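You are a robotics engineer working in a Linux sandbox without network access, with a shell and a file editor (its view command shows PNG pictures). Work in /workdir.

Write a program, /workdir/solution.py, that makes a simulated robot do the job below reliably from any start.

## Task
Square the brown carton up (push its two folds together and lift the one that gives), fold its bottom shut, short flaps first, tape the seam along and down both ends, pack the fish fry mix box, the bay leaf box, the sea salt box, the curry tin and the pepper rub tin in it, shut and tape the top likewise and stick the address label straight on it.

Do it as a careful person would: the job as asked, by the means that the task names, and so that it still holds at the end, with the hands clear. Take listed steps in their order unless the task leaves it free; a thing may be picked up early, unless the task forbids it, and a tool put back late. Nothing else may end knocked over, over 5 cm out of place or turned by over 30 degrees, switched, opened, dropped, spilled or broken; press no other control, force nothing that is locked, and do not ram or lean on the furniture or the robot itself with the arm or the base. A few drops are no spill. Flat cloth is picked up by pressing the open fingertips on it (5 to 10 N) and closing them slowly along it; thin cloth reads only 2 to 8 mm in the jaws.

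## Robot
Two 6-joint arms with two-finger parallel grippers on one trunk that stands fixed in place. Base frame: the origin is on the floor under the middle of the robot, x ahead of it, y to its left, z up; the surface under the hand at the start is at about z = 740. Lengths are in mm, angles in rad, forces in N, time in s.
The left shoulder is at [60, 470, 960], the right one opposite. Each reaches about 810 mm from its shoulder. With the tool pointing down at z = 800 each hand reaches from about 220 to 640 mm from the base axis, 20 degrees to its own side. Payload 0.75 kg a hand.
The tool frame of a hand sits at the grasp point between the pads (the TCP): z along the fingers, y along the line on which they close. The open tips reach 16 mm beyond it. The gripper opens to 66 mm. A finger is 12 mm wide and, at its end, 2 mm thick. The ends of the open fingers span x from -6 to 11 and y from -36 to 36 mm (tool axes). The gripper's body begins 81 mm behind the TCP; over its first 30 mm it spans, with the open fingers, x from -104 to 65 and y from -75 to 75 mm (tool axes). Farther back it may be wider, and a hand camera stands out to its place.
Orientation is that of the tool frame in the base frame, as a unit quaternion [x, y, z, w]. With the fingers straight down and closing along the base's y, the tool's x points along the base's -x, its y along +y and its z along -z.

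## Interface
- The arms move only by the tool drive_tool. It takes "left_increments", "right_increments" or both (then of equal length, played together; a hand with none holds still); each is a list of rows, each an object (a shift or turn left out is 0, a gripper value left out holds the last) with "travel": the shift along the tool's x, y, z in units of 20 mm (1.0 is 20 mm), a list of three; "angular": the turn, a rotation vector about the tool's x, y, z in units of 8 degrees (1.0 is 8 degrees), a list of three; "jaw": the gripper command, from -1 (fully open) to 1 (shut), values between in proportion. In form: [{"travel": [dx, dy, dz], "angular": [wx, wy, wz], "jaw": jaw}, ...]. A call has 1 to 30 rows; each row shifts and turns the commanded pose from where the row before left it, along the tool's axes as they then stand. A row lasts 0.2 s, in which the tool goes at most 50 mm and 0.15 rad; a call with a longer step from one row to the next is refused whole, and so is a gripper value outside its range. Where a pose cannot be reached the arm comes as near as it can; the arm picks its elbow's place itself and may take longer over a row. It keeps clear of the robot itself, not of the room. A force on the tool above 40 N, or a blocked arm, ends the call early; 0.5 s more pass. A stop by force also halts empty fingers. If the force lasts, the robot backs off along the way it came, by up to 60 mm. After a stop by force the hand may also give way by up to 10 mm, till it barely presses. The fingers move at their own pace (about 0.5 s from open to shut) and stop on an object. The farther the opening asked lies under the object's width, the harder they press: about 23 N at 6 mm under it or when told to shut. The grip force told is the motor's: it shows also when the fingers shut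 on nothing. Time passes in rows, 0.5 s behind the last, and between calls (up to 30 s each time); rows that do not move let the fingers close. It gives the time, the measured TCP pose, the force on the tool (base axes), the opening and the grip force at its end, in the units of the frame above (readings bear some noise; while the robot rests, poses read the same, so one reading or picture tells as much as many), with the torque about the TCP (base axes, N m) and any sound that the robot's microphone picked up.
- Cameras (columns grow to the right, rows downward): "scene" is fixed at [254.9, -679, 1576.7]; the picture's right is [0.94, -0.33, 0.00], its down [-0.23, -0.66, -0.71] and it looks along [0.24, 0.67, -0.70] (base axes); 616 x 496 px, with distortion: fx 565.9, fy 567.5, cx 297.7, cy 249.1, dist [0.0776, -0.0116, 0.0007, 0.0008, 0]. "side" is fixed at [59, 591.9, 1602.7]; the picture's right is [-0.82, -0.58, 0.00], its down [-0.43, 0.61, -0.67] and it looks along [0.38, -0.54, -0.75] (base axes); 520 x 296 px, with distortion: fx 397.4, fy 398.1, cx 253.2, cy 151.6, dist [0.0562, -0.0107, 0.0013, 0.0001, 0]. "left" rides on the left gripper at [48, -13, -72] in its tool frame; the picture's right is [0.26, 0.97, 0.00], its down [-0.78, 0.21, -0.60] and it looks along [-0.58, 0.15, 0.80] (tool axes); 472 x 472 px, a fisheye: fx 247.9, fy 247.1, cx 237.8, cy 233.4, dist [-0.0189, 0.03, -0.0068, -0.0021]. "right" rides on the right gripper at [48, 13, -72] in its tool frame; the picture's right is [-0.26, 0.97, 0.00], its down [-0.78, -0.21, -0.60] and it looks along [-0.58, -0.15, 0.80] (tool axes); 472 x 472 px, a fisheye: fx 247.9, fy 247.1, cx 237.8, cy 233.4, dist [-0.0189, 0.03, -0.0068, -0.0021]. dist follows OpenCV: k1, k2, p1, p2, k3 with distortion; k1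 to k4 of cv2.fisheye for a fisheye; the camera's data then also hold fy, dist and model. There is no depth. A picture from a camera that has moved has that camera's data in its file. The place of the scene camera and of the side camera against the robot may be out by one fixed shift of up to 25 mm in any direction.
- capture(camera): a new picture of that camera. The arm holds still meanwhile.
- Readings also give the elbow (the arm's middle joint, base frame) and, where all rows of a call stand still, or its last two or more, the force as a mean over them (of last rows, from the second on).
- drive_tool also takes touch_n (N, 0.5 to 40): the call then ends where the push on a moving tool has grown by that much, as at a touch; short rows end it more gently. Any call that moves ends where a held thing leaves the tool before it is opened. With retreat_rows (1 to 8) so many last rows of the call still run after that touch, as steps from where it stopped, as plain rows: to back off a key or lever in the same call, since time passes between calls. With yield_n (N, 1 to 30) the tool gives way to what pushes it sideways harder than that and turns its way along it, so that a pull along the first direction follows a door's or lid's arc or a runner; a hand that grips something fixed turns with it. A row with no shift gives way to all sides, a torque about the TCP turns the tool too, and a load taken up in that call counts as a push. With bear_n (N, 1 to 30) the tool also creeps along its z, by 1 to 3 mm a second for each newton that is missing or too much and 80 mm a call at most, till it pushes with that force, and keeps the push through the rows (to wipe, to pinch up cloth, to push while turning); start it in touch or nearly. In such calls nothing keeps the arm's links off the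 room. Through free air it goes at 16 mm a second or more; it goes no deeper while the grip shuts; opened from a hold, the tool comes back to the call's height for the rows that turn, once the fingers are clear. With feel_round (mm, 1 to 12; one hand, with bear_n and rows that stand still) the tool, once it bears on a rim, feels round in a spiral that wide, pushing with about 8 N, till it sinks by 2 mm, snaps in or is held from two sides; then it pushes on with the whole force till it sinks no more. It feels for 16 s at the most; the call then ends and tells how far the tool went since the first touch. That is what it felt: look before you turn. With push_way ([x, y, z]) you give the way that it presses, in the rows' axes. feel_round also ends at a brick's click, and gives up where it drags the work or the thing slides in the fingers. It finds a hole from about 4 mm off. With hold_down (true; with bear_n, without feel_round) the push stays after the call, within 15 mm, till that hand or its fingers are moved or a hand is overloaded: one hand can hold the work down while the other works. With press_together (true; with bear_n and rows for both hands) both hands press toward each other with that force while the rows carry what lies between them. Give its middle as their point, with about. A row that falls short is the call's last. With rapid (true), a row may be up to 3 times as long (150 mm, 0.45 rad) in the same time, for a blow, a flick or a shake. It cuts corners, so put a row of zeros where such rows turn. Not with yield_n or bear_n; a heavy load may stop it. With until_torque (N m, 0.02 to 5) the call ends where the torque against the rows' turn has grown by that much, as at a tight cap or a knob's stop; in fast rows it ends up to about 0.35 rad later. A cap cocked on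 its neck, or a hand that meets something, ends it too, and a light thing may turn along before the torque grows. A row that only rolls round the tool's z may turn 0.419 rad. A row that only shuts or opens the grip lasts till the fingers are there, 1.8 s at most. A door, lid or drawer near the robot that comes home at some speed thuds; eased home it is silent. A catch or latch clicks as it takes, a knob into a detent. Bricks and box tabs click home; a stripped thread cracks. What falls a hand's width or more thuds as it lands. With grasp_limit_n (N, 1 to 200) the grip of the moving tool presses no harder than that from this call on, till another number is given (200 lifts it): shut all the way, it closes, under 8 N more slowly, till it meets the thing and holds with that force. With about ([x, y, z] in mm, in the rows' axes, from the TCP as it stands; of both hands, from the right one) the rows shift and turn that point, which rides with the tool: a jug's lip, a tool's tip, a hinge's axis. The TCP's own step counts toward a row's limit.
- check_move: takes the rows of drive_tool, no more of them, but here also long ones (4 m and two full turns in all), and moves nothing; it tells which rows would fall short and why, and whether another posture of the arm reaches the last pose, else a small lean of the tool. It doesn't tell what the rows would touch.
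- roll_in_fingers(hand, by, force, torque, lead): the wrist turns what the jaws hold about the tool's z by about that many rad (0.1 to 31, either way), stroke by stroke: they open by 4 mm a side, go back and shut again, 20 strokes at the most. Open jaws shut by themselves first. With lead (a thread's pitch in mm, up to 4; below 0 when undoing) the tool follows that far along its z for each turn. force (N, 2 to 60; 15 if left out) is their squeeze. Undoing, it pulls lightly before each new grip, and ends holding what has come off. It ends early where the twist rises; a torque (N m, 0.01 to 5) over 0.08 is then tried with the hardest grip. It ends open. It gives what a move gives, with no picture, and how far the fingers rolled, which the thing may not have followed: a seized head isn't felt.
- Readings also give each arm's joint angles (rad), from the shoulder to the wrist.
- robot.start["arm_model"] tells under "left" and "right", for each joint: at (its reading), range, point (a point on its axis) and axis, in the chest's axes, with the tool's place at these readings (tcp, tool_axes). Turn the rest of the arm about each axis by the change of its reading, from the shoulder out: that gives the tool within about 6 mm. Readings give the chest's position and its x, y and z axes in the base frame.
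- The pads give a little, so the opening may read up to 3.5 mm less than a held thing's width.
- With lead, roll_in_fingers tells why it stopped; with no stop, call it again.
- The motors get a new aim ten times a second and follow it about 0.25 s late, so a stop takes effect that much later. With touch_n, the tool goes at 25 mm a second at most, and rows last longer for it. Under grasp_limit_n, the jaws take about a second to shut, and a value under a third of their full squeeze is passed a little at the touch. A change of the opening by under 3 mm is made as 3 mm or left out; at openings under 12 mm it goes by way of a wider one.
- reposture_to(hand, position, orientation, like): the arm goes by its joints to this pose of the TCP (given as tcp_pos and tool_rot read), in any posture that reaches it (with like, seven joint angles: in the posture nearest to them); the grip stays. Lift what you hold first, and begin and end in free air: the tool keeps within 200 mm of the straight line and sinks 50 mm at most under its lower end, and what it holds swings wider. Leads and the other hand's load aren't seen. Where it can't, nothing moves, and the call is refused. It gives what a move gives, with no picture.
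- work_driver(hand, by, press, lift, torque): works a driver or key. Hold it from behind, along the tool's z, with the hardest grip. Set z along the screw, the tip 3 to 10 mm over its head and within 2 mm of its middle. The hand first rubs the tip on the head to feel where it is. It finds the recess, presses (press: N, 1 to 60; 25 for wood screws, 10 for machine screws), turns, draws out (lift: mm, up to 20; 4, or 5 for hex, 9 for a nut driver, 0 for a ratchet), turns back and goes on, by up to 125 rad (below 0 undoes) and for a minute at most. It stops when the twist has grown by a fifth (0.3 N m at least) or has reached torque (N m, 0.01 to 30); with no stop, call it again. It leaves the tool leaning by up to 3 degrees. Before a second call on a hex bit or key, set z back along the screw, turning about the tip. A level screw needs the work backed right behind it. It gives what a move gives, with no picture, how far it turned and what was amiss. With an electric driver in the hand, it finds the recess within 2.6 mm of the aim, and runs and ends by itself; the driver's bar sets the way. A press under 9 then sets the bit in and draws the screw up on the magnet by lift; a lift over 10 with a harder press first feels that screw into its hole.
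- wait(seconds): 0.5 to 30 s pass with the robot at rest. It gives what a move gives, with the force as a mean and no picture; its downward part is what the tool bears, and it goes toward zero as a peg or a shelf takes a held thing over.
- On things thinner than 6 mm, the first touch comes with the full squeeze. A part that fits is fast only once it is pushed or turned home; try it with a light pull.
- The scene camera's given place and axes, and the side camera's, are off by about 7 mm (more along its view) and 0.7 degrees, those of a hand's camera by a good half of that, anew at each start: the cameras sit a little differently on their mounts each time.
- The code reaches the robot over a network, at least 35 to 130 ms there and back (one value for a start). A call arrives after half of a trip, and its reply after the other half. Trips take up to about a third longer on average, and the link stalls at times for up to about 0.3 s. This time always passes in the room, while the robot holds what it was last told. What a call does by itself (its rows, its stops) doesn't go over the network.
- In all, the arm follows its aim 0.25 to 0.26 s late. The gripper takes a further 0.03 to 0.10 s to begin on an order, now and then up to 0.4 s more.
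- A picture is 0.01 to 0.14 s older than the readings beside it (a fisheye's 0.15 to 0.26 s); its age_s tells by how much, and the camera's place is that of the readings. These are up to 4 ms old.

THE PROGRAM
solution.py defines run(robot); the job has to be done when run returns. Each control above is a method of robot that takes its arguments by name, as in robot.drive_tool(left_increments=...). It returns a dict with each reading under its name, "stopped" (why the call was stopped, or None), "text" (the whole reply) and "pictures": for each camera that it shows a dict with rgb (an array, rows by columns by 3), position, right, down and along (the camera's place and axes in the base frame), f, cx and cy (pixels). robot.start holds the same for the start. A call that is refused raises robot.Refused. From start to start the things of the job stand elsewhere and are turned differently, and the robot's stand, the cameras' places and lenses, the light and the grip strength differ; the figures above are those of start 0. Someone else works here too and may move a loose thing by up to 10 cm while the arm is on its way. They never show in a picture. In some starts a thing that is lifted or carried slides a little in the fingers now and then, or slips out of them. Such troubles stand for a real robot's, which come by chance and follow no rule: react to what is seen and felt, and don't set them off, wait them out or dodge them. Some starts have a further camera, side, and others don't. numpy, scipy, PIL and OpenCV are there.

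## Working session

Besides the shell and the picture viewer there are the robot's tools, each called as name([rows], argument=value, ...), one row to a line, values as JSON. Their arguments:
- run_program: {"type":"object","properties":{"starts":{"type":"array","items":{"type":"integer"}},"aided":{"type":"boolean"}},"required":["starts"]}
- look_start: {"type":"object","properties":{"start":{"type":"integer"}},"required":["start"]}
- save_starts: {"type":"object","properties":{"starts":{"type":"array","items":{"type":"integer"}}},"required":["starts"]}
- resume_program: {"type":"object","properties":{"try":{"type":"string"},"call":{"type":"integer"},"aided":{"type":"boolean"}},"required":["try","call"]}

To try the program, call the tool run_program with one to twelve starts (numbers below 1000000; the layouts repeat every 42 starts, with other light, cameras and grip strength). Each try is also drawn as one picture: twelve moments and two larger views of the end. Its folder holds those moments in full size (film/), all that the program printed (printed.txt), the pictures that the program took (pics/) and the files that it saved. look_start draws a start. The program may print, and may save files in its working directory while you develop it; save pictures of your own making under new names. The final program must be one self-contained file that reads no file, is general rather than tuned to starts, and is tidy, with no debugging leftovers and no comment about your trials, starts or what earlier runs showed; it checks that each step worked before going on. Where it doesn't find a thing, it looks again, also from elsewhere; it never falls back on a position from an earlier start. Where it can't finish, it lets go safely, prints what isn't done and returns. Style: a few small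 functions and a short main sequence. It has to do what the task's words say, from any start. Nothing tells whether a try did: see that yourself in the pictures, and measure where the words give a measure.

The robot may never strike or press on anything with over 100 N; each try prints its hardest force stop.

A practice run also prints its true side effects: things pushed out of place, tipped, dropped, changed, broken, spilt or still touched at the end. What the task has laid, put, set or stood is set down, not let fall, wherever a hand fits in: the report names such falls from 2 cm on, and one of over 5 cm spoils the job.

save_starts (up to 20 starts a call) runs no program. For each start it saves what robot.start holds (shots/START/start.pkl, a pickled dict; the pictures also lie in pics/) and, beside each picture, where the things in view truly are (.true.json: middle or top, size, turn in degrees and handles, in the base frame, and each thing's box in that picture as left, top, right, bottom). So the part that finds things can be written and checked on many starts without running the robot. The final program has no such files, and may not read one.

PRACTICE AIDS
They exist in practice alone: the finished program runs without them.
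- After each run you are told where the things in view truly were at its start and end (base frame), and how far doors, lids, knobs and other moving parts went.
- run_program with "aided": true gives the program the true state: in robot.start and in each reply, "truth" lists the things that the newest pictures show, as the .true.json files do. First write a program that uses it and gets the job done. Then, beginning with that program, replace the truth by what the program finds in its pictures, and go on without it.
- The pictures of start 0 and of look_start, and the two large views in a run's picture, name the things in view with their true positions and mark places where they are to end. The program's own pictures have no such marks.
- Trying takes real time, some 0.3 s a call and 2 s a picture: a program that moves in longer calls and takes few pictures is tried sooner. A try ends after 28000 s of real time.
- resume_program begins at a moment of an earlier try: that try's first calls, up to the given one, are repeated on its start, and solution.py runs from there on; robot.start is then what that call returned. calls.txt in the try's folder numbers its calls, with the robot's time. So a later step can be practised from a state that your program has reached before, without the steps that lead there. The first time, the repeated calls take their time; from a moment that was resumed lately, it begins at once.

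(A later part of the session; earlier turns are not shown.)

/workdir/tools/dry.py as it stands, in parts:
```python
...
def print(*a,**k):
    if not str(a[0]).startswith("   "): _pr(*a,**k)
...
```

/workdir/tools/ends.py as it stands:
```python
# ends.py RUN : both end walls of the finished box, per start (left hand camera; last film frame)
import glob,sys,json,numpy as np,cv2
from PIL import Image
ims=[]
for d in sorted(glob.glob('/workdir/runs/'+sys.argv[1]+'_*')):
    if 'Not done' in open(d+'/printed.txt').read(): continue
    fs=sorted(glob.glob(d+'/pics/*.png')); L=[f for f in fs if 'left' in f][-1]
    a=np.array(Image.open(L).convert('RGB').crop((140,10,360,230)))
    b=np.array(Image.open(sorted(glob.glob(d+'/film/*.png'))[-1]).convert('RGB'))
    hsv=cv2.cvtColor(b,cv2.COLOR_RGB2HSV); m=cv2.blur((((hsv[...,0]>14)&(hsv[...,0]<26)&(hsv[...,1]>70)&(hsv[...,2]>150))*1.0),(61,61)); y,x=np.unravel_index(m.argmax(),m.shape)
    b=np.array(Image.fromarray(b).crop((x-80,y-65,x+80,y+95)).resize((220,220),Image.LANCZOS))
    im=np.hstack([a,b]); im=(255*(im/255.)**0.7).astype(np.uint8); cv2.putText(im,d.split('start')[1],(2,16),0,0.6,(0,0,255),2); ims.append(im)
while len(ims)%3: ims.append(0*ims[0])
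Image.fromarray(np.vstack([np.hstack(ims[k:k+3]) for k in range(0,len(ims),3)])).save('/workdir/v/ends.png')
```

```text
truly, at the end (base frame, mm): brown carton middle [445.0, -38.0, 792.0], turned -40.0 degrees; fish fry mix box middle [408.0, -158.0, 767.0], turned -38.0 degrees; brown carton inside top [390.0, -104.0, 748.0], turned -40.0 degrees; bay leaf box middle [359.0, -26.0, 762.0], turned -39.0 degrees; sea salt box middle [322.0, -91.0, 765.0], turned -39.0 degrees; curry tin middle [475.0, -122.0, 767.0], turned -108.0 degrees; pepper rub tin middle [429.0, -77.0, 765.0], turned 110.0 degrees; address label middle [363.0, -136.0, 845.0], turned 51.0 degrees; brown carton left top flap middle [330.0, -55.0, 839.0], turned to 89.9 degrees (shut 90.0, open 0.0); brown carton left wall middle [297.0, -27.0, 792.0], turned to 89.5 degrees (shut 90.0, open 0.0); brown carton front top flap middle [418.0, -71.0, 843.0], turned to 90.2 degrees (shut 90.0, open 0.0); brown carton back top flap middle [363.0, -139.0, 843.0], turned to 90.1 degrees (shut 90.0, open 0.0); brown carton back wall middle [336.0, -172.0, 792.0], turned to 90.5 degrees (shut 90.0, open 0.0); red tape gun middle [364.0, -397.0, 769.0], turned -2.0 degrees; brown carton right top flap middle [451.0, -155.0, 839.0], turned to 89.9 degrees (shut 90.0, open 0.0); brown carton left bottom flap middle [330.0, -55.0, 745.0], turned to 89.7 degrees (shut 90.0, open 0.0)
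truly, parts that move: brown carton left bottom flap turns from 90 (shut) to 0 (open) degrees: 0 at the start, 0 to 90 on the way, 89.7 at the end; brown carton front bottom flap turns from 90 (shut) to 0 (open) degrees: 0 at the start, 0 to 90.3 on the way, 90 at the end; brown carton left wall turns from 90 (shut) to 0 (open) degrees: 2 at the start, 2 to 135 on the way, 89.5 at the end; brown carton back bottom flap turns from 90 (shut) to 0 (open) degrees: 0 at the start, 0 to 90.3 on the way, 90 at the end; brown carton back wall turns from 90 (shut) to 0 (open) degrees: 178 at the start, 45 to 178 on the way, 90.5 at the end; brown carton left top flap turns from 90 (shut) to 0 (open) degrees: 0 at the start, -1 to 90 on the way, 89.9 at the end; brown carton front top flap turns from 90 (shut) to 0 (open) degrees: 0 at the start, -2.9 to 90.3 on the way, 90.2 at the end; brown carton right wall turns from 90 (shut) to 0 (open) degrees: 2 at the start, 2 to 92.5 on the way, 89.5 at the end
Trouble in packing item 2: the pepper rub tin is not where it was seen
The carton is packed, taped and labelled.

start 281: the program ran to its end; ended at 1092 s after 695 calls; force stops 0; side effects: none; picture: runs/111_start281/film.png
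truly, at the start (base frame, mm): brown carton middle [409.0, -17.0, 742.0], turned -92.0 degrees; fish fry mix box middle [386.0, 238.0, 772.0], turned 113.0 degrees; brown carton inside top [364.0, -16.0, 828.0], turned -92.0 degrees; bay leaf box middle [497.0, 226.0, 767.0], turned 113.0 degrees; sea salt box middle [551.0, 355.0, 769.0], turned 113.0 degrees; curry tin middle [461.0, 324.0, 772.0], turned 110.0 degrees; pepper rub tin middle [587.0, 257.0, 772.0], turned 110.0 degrees; address label middle [653.0, -472.0, 815.0], turned -76.0 degrees; brown carton front bottom flap middle [315.0, -14.0, 742.0], turned to 0.0 degrees (shut 90.0, open 0.0); brown carton left bottom flap middle [320.0, 21.0, 749.0], turned to 0.0 degrees (shut 90.0, open 0.0); brown carton back bottom flap middle [310.0, -184.0, 752.0], turned to 0.0 degrees (shut 90.0, open 0.0); brown carton left wall middle [410.0, 18.0, 749.0], turned to 2.0 degrees (shut 90.0, open 0.0); brown carton back wall middle [404.0, -187.0, 752.0], turned to 178.0 degrees (shut 90.0, open 0.0); linen tray middle [568.0, 775.0, 765.0], turned -90.0 degrees; brown carton left top flap middle [500.0, 15.0, 749.0], turned to 0.0 degrees (shut 90.0, open 0.0); brown carton front top flap middle [502.0, -20.0, 742.0], turned to 0.0 degrees (shut 90.0, open 0.0)
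truly, at the end (base frame, mm): brown carton middle [443.0, -32.0, 792.0], turned -39.0 degrees; fish fry mix box middle [405.0, -155.0, 767.0], turned 140.0 degrees; brown carton inside top [388.0, -99.0, 748.0], turned -39.0 degrees; bay leaf box middle [370.0, -26.0, 762.0], turned -41.0 degrees; sea salt box middle [320.0, -88.0, 765.0], turned -35.0 degrees; curry tin middle [422.0, -66.0, 763.0], turned -4.0 degrees; pepper rub tin middle [468.0, -108.0, 767.0], turned 131.0 degrees; address label middle [361.0, -129.0, 845.0], turned 54.0 degrees; brown carton left top flap middle [328.0, -50.0, 839.0], turned to 89.9 degrees (shut 90.0, open 0.0); brown carton left wall middle [294.0, -24.0, 792.0], turned to 89.5 degrees (shut 90.0, open 0.0); brown carton front top flap middle [416.0, -65.0, 843.0], turned to 90.2 degrees (shut 90.0, open 0.0); brown carton back top flap middle [362.0, -134.0, 843.0], turned to 89.9 degrees (shut 90.0, open 0.0); brown carton back wall middle [335.0, -168.0, 792.0], turned to 90.5 degrees (shut 90.0, open 0.0); brown carton right top flap middle [450.0, -149.0, 839.0], turned to 89.9 degrees (shut 90.0, open 0.0); brown carton left bottom flap middle [328.0, -50.0, 745.0], turned to 89.7 degrees (shut 90.0, open 0.0); red tape gun middle [421.0, -412.0, 769.0], turned 5.0 degrees
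truly, parts that move: brown carton front bottom flap turns from 90 (shut) to 0 (open) degrees: 0 at the start, -1.4 to 90.3 on the way, 90 at the end; brown carton left bottom flap turns from 90 (shut) to 0 (open) degrees: 0 at the start, 0 to 91.8 on the way, 89.7 at the end; brown carton back bottom flap turns from 90 (shut) to 0 (open) degrees: 0 at the start, -1.4 to 90.3 on the way, 90 at the end; brown carton left wall turns from 90 (shut) to 0 (open) degrees: 2 at the start, 2 to 133.5 on the way, 89.5 at the end; brown carton back wall turns from 90 (shut) to 0 (open) degrees: 178 at the start, 46.5 to 178 on the way, 90.5 at the end; brown carton left top flap turns from 90 (shut) to 0 (open) degrees: 0 at the start, -1 to 90 on the way, 89.9 at the end; brown carton front top flap turns from 90 (shut) to 0 (open) degrees: 0 at the start, -4.3 to 90.3 on the way, 90.2 at the end; brown carton back top flap turns from 90 (shut) to 0 (open) degrees: 0 at the start, -0.6 to 90.3 on the way, 89.9 at the end
The carton is packed, taped and labelled.
```

```bash
cd /workdir && cp solution.py final_111.py && python3 tools/ends.py 111 && ls runs/111_start264 runs/111_start264/film && python3 -c "
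from PIL import Image
print(Image.open('runs/111_start264/film.png').size)
import glob
for f in sorted(glob.glob('runs/111_start264/film/*')): print(f, Image.open(f).size)
" && ls runs/111_start264/pics | tail -30
```

```text
runs/111_start264:
calls.txt
film
film.png
pics
printed.txt
solution.py

runs/111_start264/film:
00_0s.png
01_47s.png
02_92s.png
03_153s.png
04_216s.png
05_307s.png
06_426s.png
07_587s.png
08_764s.png
09_942s.png
10_1101s.png
11_1270s.png
(1280, 1000)
runs/111_start264/film/00_0s.png (640, 400)
runs/111_start264/film/01_47s.png (640, 400)
runs/111_start264/film/02_92s.png (640, 400)
runs/111_start264/film/03_153s.png (640, 400)
runs/111_start264/film/04_216s.png (640, 400)
runs/111_start264/film/05_307s.png (640, 400)
runs/111_start264/film/06_426s.png (640, 400)
runs/111_start264/film/07_587s.png (640, 400)
runs/111_start264/film/08_764s.png (640, 400)
runs/111_start264/film/09_942s.png (640, 400)
runs/111_start264/film/10_1101s.png (640, 400)
runs/111_start264/film/11_1270s.png (640, 400)
849_right.json
849_right.png
852_left.json
852_left.png
853_right.json
853_right.png
866_right.json
866_right.png
869_right.json
869_right.png
875_right.json
875_right.png
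887_right.json
887_right.png
890_left.json
890_left.png
891_right.json
891_right.png
894_left.json
894_left.png
895_right.json
895_right.png
898_left.json
898_left.png
899_right.json
899_right.png
902_left.json
902_left.png
903_right.json
903_right.png
```

View /workdir/v/ends.png

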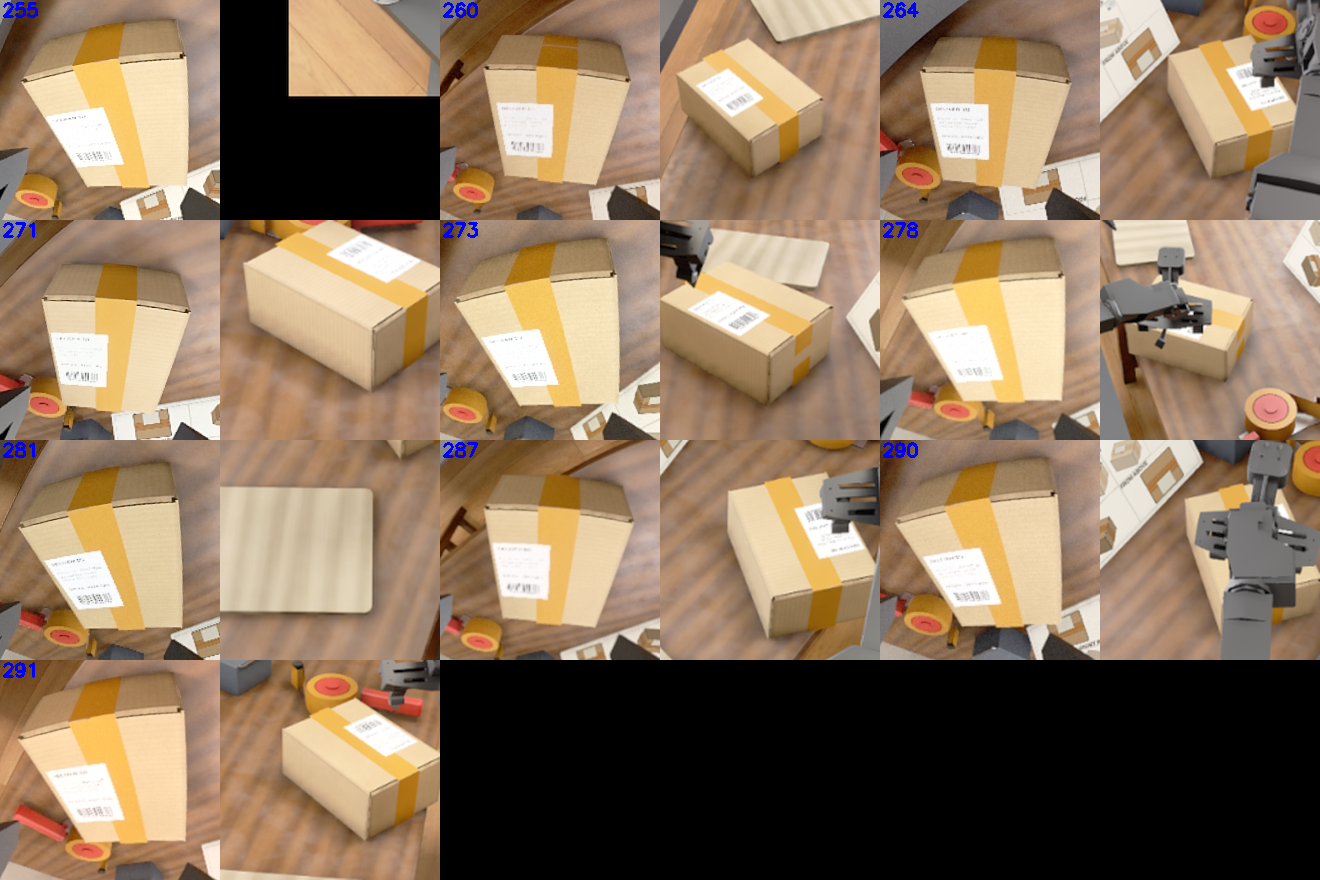

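View /workdir/runs/111_start264/film.png

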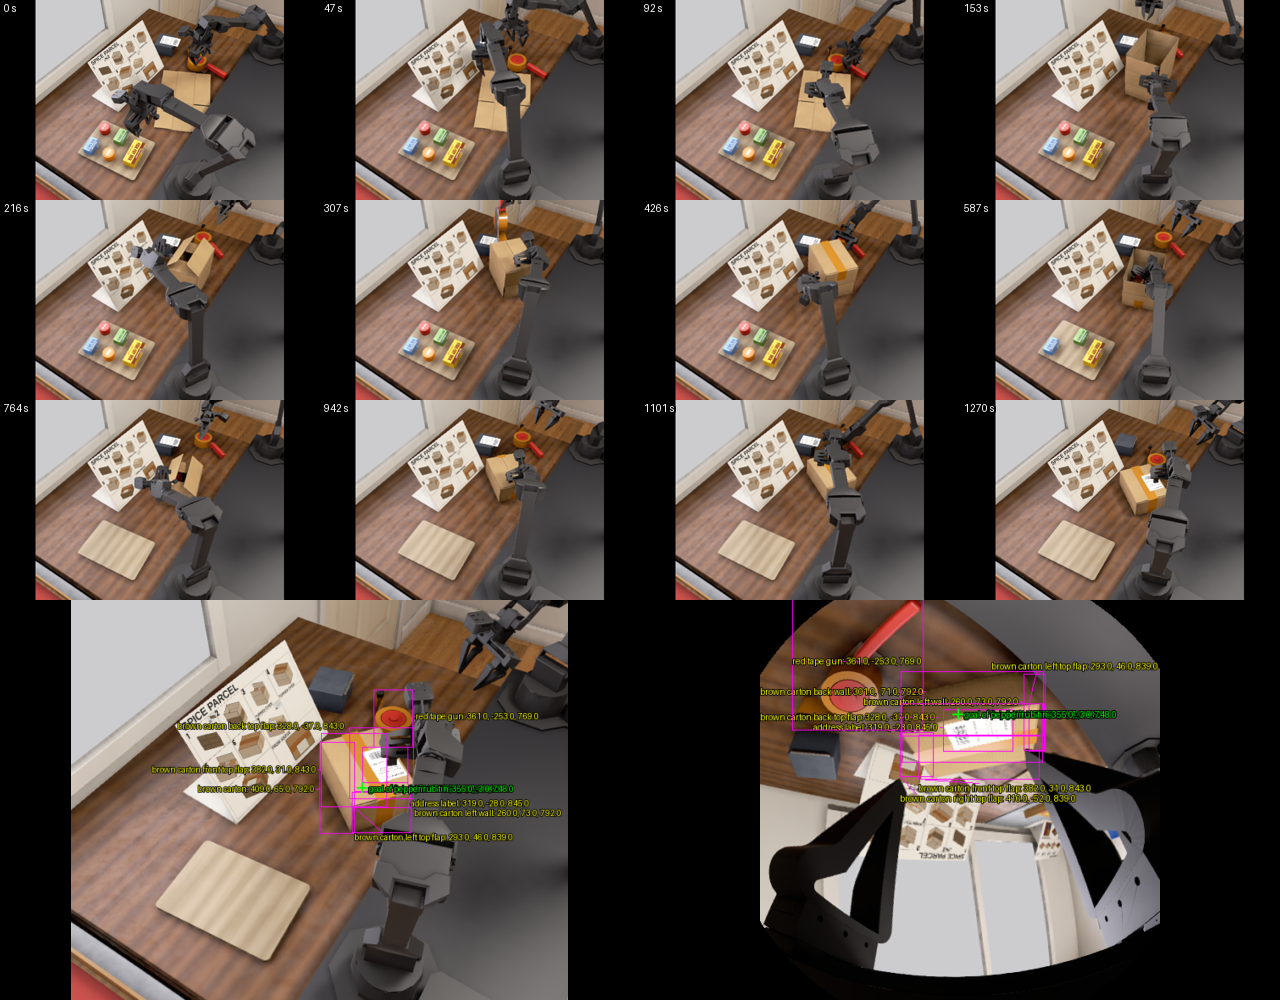

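```bash
cd /workdir && cat src/90_main.py
```

```text
# ---------------------------------------------------------------- the job
# Each step begins by looking, so that it can be begun again after a trouble.

def look_round(rig, job):
    job.flat = calibrate(rig, find_flat(rig, placed(400, -100, -90 * DEG)))
    front = apply(job.flat, (-85, 0, 0))[:2]
    job.spot = np.array([np.clip(front[0] + 70, 365, 415), -100])
    job.label = placed(*front + (260, -395), -88 * DEG)
    job.gun = find(rig, GUN, placed(*front + (18, -400), 0), [rig.right])
    job.parking = parking_place(rig.right, job.flat, job.gun)


def taping_spot(job):
    return placed(min(job.spot[0], 392), -142 if job.box[2, 3] > TOP_UP else -118, 144 * DEG, job.box[2, 3])


def square_up(rig, job):
    job.flat = find_flat(rig, job.flat)
    place_gun(rig, job, parking_place(rig.right, job.flat, job.gun))
    line, spot = find_flat(rig, job.flat) @ shift(y=GRIP_LINE), placed(*job.spot, -90 * DEG)
    job.flat = clear_of_stand(line, spot)
    push = crack_open(rig, line, job.flat)
    stand_up(rig, job.flat, spot, push)
    job.folding_spot = placed(*job.spot, 95 * DEG, BOTTOM_UP)
    job.box = find_box(rig, job.folding_spot, OPEN)


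def crease(rig, job):
    prefold(rig, place_box(rig, job, job.folding_spot, OPEN))


def fold(rig, job):
    fold_flaps(rig, place_box(rig, job, job.folding_spot, CREASED))
    job.box = check_flaps(rig, job.box, FOLDED, 15, rig.arms)


def tape(rig, job):
    place_gun(rig, job, job.parking)
    shut_long_flaps(rig, place_box(rig, job, taping_spot(job), FOLDED))
    job.box = check_flaps(rig, job.box, SHUT, 48, [rig.right])
    taping = Taping(rig, job.box, take_gun(rig, job.gun))
    try:
        tape_seam(rig, job.box, taping)
    finally:
        taping.leave()
        rig.lift(120, rig.left)
        lay_gun(rig, taping.hold, job.parking)
    job.box = check_flaps(rig, job.box, SHUT, 48, rig.arms)


def turn_over(rig, job):
    job.box = roll_over(rig, place_box(rig, job, taping_spot(job), SHUT), job.spot + (0, 20))
    job.folding_spot = PACKING_SPOT


def put_gun_back(rig, job):
    for home in job.gun_places[:1]:
        overlap = home[1, 3] + 240 - job.box[1, 3]
        if overlap > 0:
            place_box(rig, job, shift(y=overlap + 30) @ job.box, SHUT)
        place_gun(rig, job, home)


STEPS = (("looking round", look_round),
         ("squaring the carton up", square_up),
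         ("folding the short bottom flaps", crease),
         ("folding the long bottom flaps", fold),
         ("taping the bottom", tape),
         ("turning the carton over", turn_over),
         *((f"packing item {k + 1}", pack_next) for k in range(len(ITEMS))),
         ("folding the short top flaps", crease),
         ("folding the long top flaps", fold),
         ("taping the top", tape),
         ("sticking the label on", stick_label),
         ("putting the tape gun back", put_gun_back),
         ("checking the label", check_label))


def attempt(rig, job, name, step):
    for _ in range(5):
        try:
            step(rig, job)
            return True
        except Failed as trouble:
            print(f"Trouble in {name}: {trouble}")
            rig.back_off()
    return False


def run(robot):
    rig, job = Rig(robot), SimpleNamespace(gun_places=[], unpacked=list(ITEMS), places={})
    for k, (name, step) in enumerate(STEPS):
        if not attempt(rig, job, name, step):
            print("Not done:", ", ".join(name for name, _ in STEPS[k:]))
            return
    print("The carton is packed, taped and labelled.")
```

```bash
cd /workdir && cat tools/calls2.py | head -40; sed -n '1,3p;300,303p' runs/111_start264/calls.txt | cut -c1-600; grep -c snap runs/111_start*/calls.txt; cat runs/111_start264/pics/903_right.json
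```

```text
# calls2.py run a b : per call carton pose, wall angle, hands
import pickle,sys,numpy as np
d='/workdir/runs/'+sys.argv[1]; a,b=int(sys.argv[2]),int(sys.argv[3])
for n,name,r in pickle.load(open(d+'/log.pkl','rb')):
    if a<=n<=b and name=='drive_tool':
        T={t['name']:t for t in r.get('truth',[])}; c=T.get('brown carton',{}); I=lambda k:np.round(r[k]).astype(int).tolist()
        print(n,'t%.0f'%r['time_s'],'C',c.get('centre'),c.get('yaw'),c.get('tilt'),'LW',T.get('brown carton left wall',{}).get('now'),'L',I('left_tcp_pos'),I('left_contact_force'),I('left_opening'),'R',I('right_tcp_pos'),I('right_contact_force'),I('right_opening'),r.get('heard') or '',(r.get('stopped') or '')[:30])
1 3.5 s drive_tool
2 4.5 s wait
3 4.6 s capture
300 473.4 s wait
301 473.5 s capture
302 475.0 s drive_tool
303 476.0 s wait
runs/111_start255/calls.txt:0
runs/111_start260/calls.txt:0
runs/111_start264/calls.txt:0
runs/111_start271/calls.txt:0
runs/111_start273/calls.txt:0
runs/111_start278/calls.txt:0
runs/111_start281/calls.txt:0
runs/111_start287/calls.txt:0
runs/111_start290/calls.txt:0
runs/111_start291/calls.txt:0
{"position": [139.2, -254.4, 1096.6], "right": [-0.6261, 0.7571, 0.1864], "down": [0.4244, 0.1305, 0.896], "along": [0.654, 0.6402, -0.403], "f": 247.9, "cx": 237.8, "cy": 233.4, "fy": 247.1, "dist": [-0.0189, 0.03, -0.0068, -0.0021], "model": "fisheye", "age_s": 0.166}
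```

```bash
cd /workdir && ls src; cat src/5*.py
```

```text
00_geometry.py
10_arm.py
20_vision.py
25_match.py
30_calibrate.py
35_find.py
40_square.py
45_flaps.py
48_carry.py
50_gun.py
60_pack.py
70_label.py
90_main.py
dev.py


# ---------------------------------------------------------------- the tape gun
# Gun frame: x to the nose, z up along the roller while the gun lies on its side, origin on the table.

ROLLER, ROLLER_RADIUS = np.array([139.5, -47.5, 29.0]), 12.0
GUN_WEIGHT, GUN_CENTRE = 3.7, np.array([38.0, 14.0, 29.0])
TOP_GRIP = tool(np.array([-52, -14, 29.0]), -Z, Y)
WORK_GRIP = tool(np.array([-52, -14, 22.0]), (np.sin(42 * DEG), 0, -np.cos(42 * DEG)), -Y)
ROOF, END = 52.5 + ROLLER_RADIUS, 124 + ROLLER_RADIUS


def gun_rolled(lying, t):
    """The gun part t of the way from lying to standing on its roller, whose lower rim stays in place."""
    rim = ROLLER * (1, 1, 0) - ROLLER_RADIUS * Y
    return (lying @ pose(rim) @ turn(Z, -35 * DEG * t) @ turn(X, 90 * DEG * t)
            @ turn(Z, -35 * DEG * t, ROLLER_RADIUS * Y) @ pose(-rim))


def gun_upright(box, centre, pitch):
    """The gun with its roller's middle at `centre` of the box frame, trailing along the seam, handle up by `pitch`."""
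    return box @ pose(centre, np.column_stack([-X, Z, Y])) @ turn(Z, -pitch * DEG) @ pose(-ROLLER)


def parking_place(arm, flat, gun):
    """Where the gun is clear of the carton and lies right for the wrist."""
    x, y = np.clip(gun[0, 3], 425, 470), min(-465, apply(flat, (205, 0, 0))[1] - 150)
    return placed(x, y, np.arctan2(y - arm.shoulder[1], x - 150) - 36 * DEG)


def held_gun(rig, hold):
    return held(rig, rig.right, GUN, hold, (7, 1.5, 7, 2, 4, 2))


def grasp_gun(rig, guess, grip):
    """Take the lying gun by its handle. Returns where it lies."""
    arm = rig.right
    gun = close_in(rig, arm, GUN, guess, shift(40 * (grip is TOP_GRIP), 0, 200) @ grip, shift(z=60) @ grip, 56)
    rig.move({arm: gun @ grip}, 60)
    rig.settle({arm: gun @ grip})
    rig.grip({arm: 0})
    if not 17 < arm.opening < 28:
        raise Failed("the tape gun is not in the hand")
    return gun


def place_gun(rig, job, spot):
    """Find the gun, and slide it over the table to a spot unless it is about there."""
    arm = rig.right
    for _ in range(3):
        job.gun = find(rig, GUN, job.gun, [arm])
        if near(job.gun, spot, 25, 10):
            return
        gun = grasp_gun(rig, job.gun, TOP_GRIP)
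        job.gun_places.append(gun)
        rig.move({arm: [shift(z=3) @ between(gun, spot, t) @ TOP_GRIP for t in np.linspace(0.2, 1, 5)]}, 80)
        job.gun = spot
        rig.grip({arm: 56})
        rig.lift(200, arm)
    raise Failed("the tape gun does not get to its place")


def take_gun(rig, guess):
    """Roll the gun upright on the table, where its weight cannot twist it in the fingers, and lift it."""
    arm, gun = rig.right, grasp_gun(rig, guess, WORK_GRIP)
    hold = inv(gun) @ arm.pose
    rig.move({arm: [gun_rolled(gun, t) @ hold for t in np.linspace(0.1, 1, 10)]}, 120)
    rig.lift(120, arm)
    return held_gun(rig, hold)


def lay_gun(rig, hold, place):
    """Roll the gun down onto its side, which also undoes any swing about the closing line of the fingers."""
    def unswung(hold):
        return hold @ turn(Y, rotvec(inv(hold) @ WORK_GRIP)[1])

    arm = rig.right
    rig.swing({arm: shift(z=150) @ gun_rolled(place, 1) @ unswung(hold)})
    hold = unswung(held_gun(rig, hold))
    rig.move({arm: shift(z=25) @ gun_rolled(place, 1) @ hold})
    rig.move({arm: [shift(z=3) @ gun_rolled(place, t) @ hold for t in np.linspace(1, 0, 11)]}, 100)
    rig.grip({arm: 56})
    rig.lift(200, arm)


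class Taping:
    """Steers the held gun's roller along the seam. Each stretch of tape that sticks is heard to rip off the roll.
    The lane leans a little toward the far flap, as the gun and the box both yield the other way."""

    def __init__(self, rig, box, hold):
        self.rig, self.arm, self.hold = rig, rig.right, hold
        self.lane, self.bias = box @ placed(0, -5, -2 * DEG, 0), np.zeros(3)
        rig.sounds.clear()

    @property
    def roller(self):
        return apply(inv(self.lane) @ self.arm.pose @ inv(self.hold), ROLLER)

    @property
    def rips(self):
        return self.rig.sounds.count("rip")

    def goal(self, x, z, pitch, push=np.zeros(3)):
        """Near a limit of the arm, the gun is left as askew as it has come to sit in the hand."""
        def stance(hold):
            return shift(*(apply(gun, ROLLER) - apply(gun @ hold @ inv(self.hold), ROLLER))) @ gun @ hold

        gun = gun_upright(self.lane, self.bias + (x, 0, z), pitch)
        T = max((stance(between(self.hold, WORK_GRIP, t)) for t in (0, 0.5, 1)), key=lambda T: min(self.arm.slack(T), 0.15))
        T = self.arm.pressing(T, GUN_WEIGHT * Z, apply(gun, GUN_CENTRE))
        return self.arm.pressing(T, self.lane[:3, :3] @ push, apply(gun, ROLLER))

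    def go(self, *places, speed=80):
        self.rig.move({self.arm: [self.goal(*place) for place in places]}, speed)

    def hover(self, x, z, pitch):
        """Bring the roller down to a place in free air; learn how far the arm falls short there, and how the gun sits."""
        self.go((x, z + 24, pitch), (x, z, pitch))
        self.bias = np.clip(self.bias + (x, 0, z) - self.roller, -30, 30)
        self.hold = held_gun(self.rig, self.hold)

    def press(self, x, z, pitch, way, forces, heard):
        """Push the roller on with growing force. Returns whether more than `heard` stretches have stuck."""
        for force in forces:
            self.go((x, z, pitch, force * way), speed=30)
            if self.rips > heard:
                self.rig.rest()
                return True
        return False

    def feel_for(self, x, z, pitch, way, offsets, due):
        """Come from free air and press at a place, then beside and below it, till `due` stretches have stuck."""
        lane = self.lane
        for aside, lower in offsets:
            self.lane, heard = lane @ shift(y=aside), self.rips
            self.hover(x - 12 * way[0], z - lower - 12 * way[2], pitch)
            if way[0] > 0:
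                self.bias[2] = 0  # at the first wall the push itself takes up the lag in height
            self.press(x, z - lower, pitch, way, (3, 5, 7, 9), heard)
            if self.rips >= due:
                return
        raise Failed("the tape does not stick")

    def along_wall(self, end, pitch):
        """Stick both stretches of an end wall, in the order in which the tape runs."""
        for due, z in enumerate((42, 18 + end)[::end], self.rips + 1):
            self.feel_for(end * END, z, pitch, -end * X, ((0, 0), (-10, 0), (0, 6), (10, 0), (0, -6)), due)
            self.go((end * (END + 12), z, pitch), speed=50)

    def find_seam(self, x):
        self.feel_for(x, ROOF, 90, -Z, ((0, 0), (-10, 0), (10, 0)), self.rips + 1)

    def along_roof(self, stretches):
        """Roll over the middles of some stretches. One silent stretch has stuck with its neighbour; two are missed."""
        silent = False
        for x in stretches:
            missed, silent = silent, not self.press(x, ROOF, 90, -Z, (6, 8.5, 11), self.rips)
            if missed and silent:
                self.find_seam(x - 12)
                self.press(x, ROOF, 90, -Z, (7,), self.rips)
                silent = False
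            self.bias[:2] += 0.5 * ((x, 0) - self.roller[:2])
        self.go((x, ROOF + 18, 90), speed=50)

    def cut(self):
        """Tilt the blade against the tape and draw the gun away till the tape parts."""
        self.rig.sounds.clear()
        for place in ((175, 15, 45), (190, 45, 70), (195, 85, 80), (195, 125, 80), (195, 165, 80)):
            self.go(place)
            if "snap" in self.rig.sounds:
                return
        raise Failed("the tape is not cut")

    def leave(self):
        """Take the gun up and away from the box."""
        self.go((self.roller[0] * 0.8, 190, 85), (-100, 190, 90), speed=150)


def tape_seam(rig, box, taping):
    """Run the tape up one end wall, along the seam and down the other, while the left hand holds the box."""
    left = rig.left
    rig.swing({rig.right: taping.goal(-170, 88, 106)})
    taping.along_wall(-1, 110)
    taping.go((-146, 78, 100))
    taping.find_seam(-110)
    taping.along_roof(range(-90, -10, 20))
    rig.lift(60, left, speed=60)
    rig.swing({left: shift(z=60) @ beside_seam(box, left, 0)}, {left: 0})
    rig.move({left: [shift(z=20) @ beside_seam(box, left, 0), beside_seam(box, left, 9)]}, 80)
    taping.along_roof(range(-10, 130, 20))
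    taping.go((135, 82, 60), (150, 65, 35))
    taping.along_wall(1, 35)
    whole = "snap" not in rig.sounds and taping.rips >= 14
    print("   silent", "snap" in rig.sounds, taping.rips, np.round((inv(box) @ taping.lane)[1, 3]))
    taping.cut()
    if not whole:
        raise Failed("the tape is not stuck all along the seam")
```

```bash
cd /workdir && cat tools/cam.py | head -60; cat src/70_label.py; grep -n "def check_flaps" -A28 src/*.py | cut -d- -f3- | cut -c1-170
```

```text
import numpy as np, json, cv2
from PIL import Image
def load(path):
    d=json.load(open(path.replace('.png','.json'))); d['rgb']=np.array(Image.open(path).convert('RGB'))
    for k in('position','right','down','along','dist'): d[k]=np.array(d[k],float)
    return d
def project(p,P):
    P=np.asarray(P,float); q=(P-p['position'])@np.column_stack([p['right'],p['down'],p['along']])
    x,y,z=q[...,0],q[...,1],q[...,2]; k=p['dist']
    if p['model']=='fisheye':
        r=np.hypot(x,y)+1e-9; t=np.arctan2(r,z); t2=t*t
        s=t*(1+t2*(k[0]+t2*(k[1]+t2*(k[2]+t2*k[3]))))/r; u,v=x*s,y*s
        u=np.where(t>1.45,1e3,u)
    else:
        z=np.maximum(z,1e-3);x=x/z;y=y/z;r2=x*x+y*y; s=1+r2*(k[0]+r2*(k[1]+r2*k[4]))
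        u=x*s+2*k[2]*x*y+k[3]*(r2+2*x*x); v=y*s+k[2]*(r2+2*y*y)+2*k[3]*x*y
        u=np.where(r2>2,1e3,u)
    return np.stack([u*p['f']+p['cx'],v*p['fy']+p['cy']],-1)
def ray(p,uv):
    uv=np.asarray(uv,float).reshape(-1,1,2); K=np.array([[p['f'],0,p['cx']],[0,p['fy'],p['cy']],[0,0,1]])
    n=(cv2.fisheye.undistortPoints(uv,K,p['dist']) if p['model']=='fisheye' else cv2.undistortPoints(uv,K,p['dist'])).reshape(-1,2)
    d=n[:,:1]*p['right']+n[:,1:]*p['down']+p['along']; return d/np.linalg.norm(d,axis=1,keepdims=True)
def hit(p,uv,z):
    d=ray(p,uv); return p['position']+d*((z-p['position'][2])/d[:,2])[:,None]
def rect(p,o,ex,ey,w,h,res=1.0):
    U,V=np.meshgrid((np.arange(int(w/res))-w/res/2)*res,(np.arange(int(h/res))-h/res/2)*res)
    m=project(p,np.array(o,float)+U[...,None]*np.array(ex,float)+V[...,None]*np.array(ey,float)).astype(np.float32)
    return cv2.remap(p['rgb'],m[...,0],m[...,1],cv2.INTER_CUBIC)
def grid(im,res,step=20):
    im=im.copy();h,w=im.shape[:2]
    for k in range(-40,41):
        x=int(w/2+k*step/res);y=int(h/2+k*step/res)
        o=im.copy()
        c=(0,255,255) if k%5==0 else (255,255,255)
        cv2.line(o,(x,0),(x,h),c,1);cv2.line(o,(0,y),(w,y),c,1)
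        im=cv2.addWeighted(im,.7,o,.3,0)
    return im


# ---------------------------------------------------------------- the label
# Label frame: origin on the table under its middle, y from the end that overhangs the feeder to the other.

FEEDER, PINCH = 75.0, -39.0
LABEL = Shape([Face(FEEDER * Z, 38 * X, 57 * Y, WHITE)], "the address label", 0.55)
ON_BOX = placed(0, 43, -90 * DEG, 52.5 - FEEDER)


def pinching(label, grip, back=0.0, up=0.0, pitch=42.0):
    """Tool pose that holds the label's end, drawn back and up from a label's place."""
    return label @ shift(0, PINCH - back, FEEDER + up) @ turn(X, -pitch * DEG) @ grip


def label_grip(arm, label, place):
    """The grip that is easiest on the wrist both at the feeder and on the box."""
    def ease(grip):
        poses = [pinching(label, grip, *step) for step in ((0, 0), (70, 80), (130, 60), (130, 200))]
        return min(arm.slack(T) for T in poses + [pinching(place, grip, *step, 27) for step in ((-22, 85), (0, 10), (60, 60))])

    grips = [tool(np.zeros(3), heading((90 + swivel) * DEG), side * Z, (4, 0, 16))
             for swivel in range(-40, 41, 10) for side in (1, -1)]
    return max(grips, key=lambda grip: min(ease(grip), 0.35) + 0.2 * grip[1, 2])


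def peel_label(rig, guess, place):
    """Pinch the label's free end and draw it off the feeder. Returns the grip."""
    arm = rig.right
    label = find(rig, LABEL, guess, [arm])
    grip = label_grip(arm, label, place)
    label = close_in(rig, arm, LABEL, label, pinching(np.eye(4), grip, 70, 80), pinching(np.eye(4), grip, 32, 2), 36, 60)
    rig.move({arm: pinching(label, grip)}, 40)
    rig.settle({arm: pinching(label, grip)}, 1)
    rig.grip({arm: 0})
    rig.move({arm: [pinching(label, grip, *step) for step in ((5, 14), (40, 22), (80, 30), (130, 60))]}, 60)
    rig.move({arm: pinching(label, grip, 130, 200)})
    return grip


def lay_label(rig, job, grip):
    """Lay the hanging label far end first, and draw the lower finger out from under its near end."""
    def at(back, up):
        return pinching(job.box @ ON_BOX, grip, back, up, 27)

    arm = rig.right
    rig.swing({arm: at(-22, 130)})
    seen = lying([rig.look(rig.left)], box_shape(job.box, SHUT), job.box)
    if seen is not None and not near(seen, job.box, 15, 6):
        job.box = seen
    rig.move({arm: [at(-22, 130), at(-22, 85)]})
    rig.settle({arm: at(-22, 85)}, 1.5)
    rig.move({arm: [at(-22, 62), at(-10, 40), at(-2, 20), at(-2, 12)]}, 40)
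    rig.move({arm: [at(-2, 15), at(0, 20)]}, 12, {arm: 20})
    rig.move({arm: [at(15, 21), at(35, 26), at(60, 70)]}, 40)


def rub_down(rig, box):
    """Press the label on along its middle."""
    def dab(x, up, force):
        return arm.pressing(box @ fingertips(np.array([x, 43, 52.5 + up]), unit(Y - X), 55 * DEG, Z), -force * Z)

    arm = rig.right
    rig.swing({arm: dab(40, 90, 0)}, {arm: 0})
    for x in 40, 0, -40:
        rig.move({arm: [dab(x, 20, 0), dab(x, 0, 2), dab(x, 0, 8), dab(x, 0, 8), dab(x, 22, 0)]}, 60)
    rig.lift(100, arm)


def stick_label(rig, job):
    box = place_box(rig, job, taping_spot(job), SHUT)
    lay_label(rig, job, peel_label(rig, job.label, box @ ON_BOX))
    rub_down(rig, job.box)
    find(rig, LABEL, job.box @ ON_BOX, rig.arms)


def check_label(rig, job):
    place = find_box(rig, job.box, SHUT) @ ON_BOX
    if not near(find(rig, LABEL, place, rig.arms), place, 20, 7):
        raise Failed("the label is not straight on the box")
src/35_find.py:73:def check_flaps(rig, guess, flaps, raised, arms):
    """Find the box, each of whose long flaps must fit clearly better at its angle than at `raised`."""
    def fit(k, angle):
        places = np.array([box @ shift(*offset) for offset in RANDOM.normal(0, 3, (60, 3))])
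        return fit_of(views, box_shape(box, (*flaps[:k], angle, *flaps[k + 1:]), [4 + k]), places, 2).max()

    for views in looks(rig, guess[:3, 3], arms):
        box = lying(views, box_shape(guess, flaps), guess)
        if box is not None:
            ratio = max(fit(k, raised) / fit(k, flaps[k]) for k in (2, 3))
            print("   flaps", flaps, round(ratio, 2))
            if ratio < 0.85:
                return box
    raise Failed("the flaps are not down")


def find_flat(rig, guess):
    """Each camera is fitted on its own, so this works before the calibration too."""
    for views in looks(rig, guess[:3, 3], rig.arms):
        places = []
        for view in views:
            sight = sight_flat(view, match([view], FLAT, guess, (70, 70, 0, 0, 0, 18))[0], 26)
            if sight:
                T = view.T @ inv(sight[0])
                places.append([*view.on_level(T[:3, 3], TABLE)[:2], yaw_of(T)])
        if places:
            return placed(*np.mean(places, axis=0))
    raise Failed("the flat carton is not found")
```

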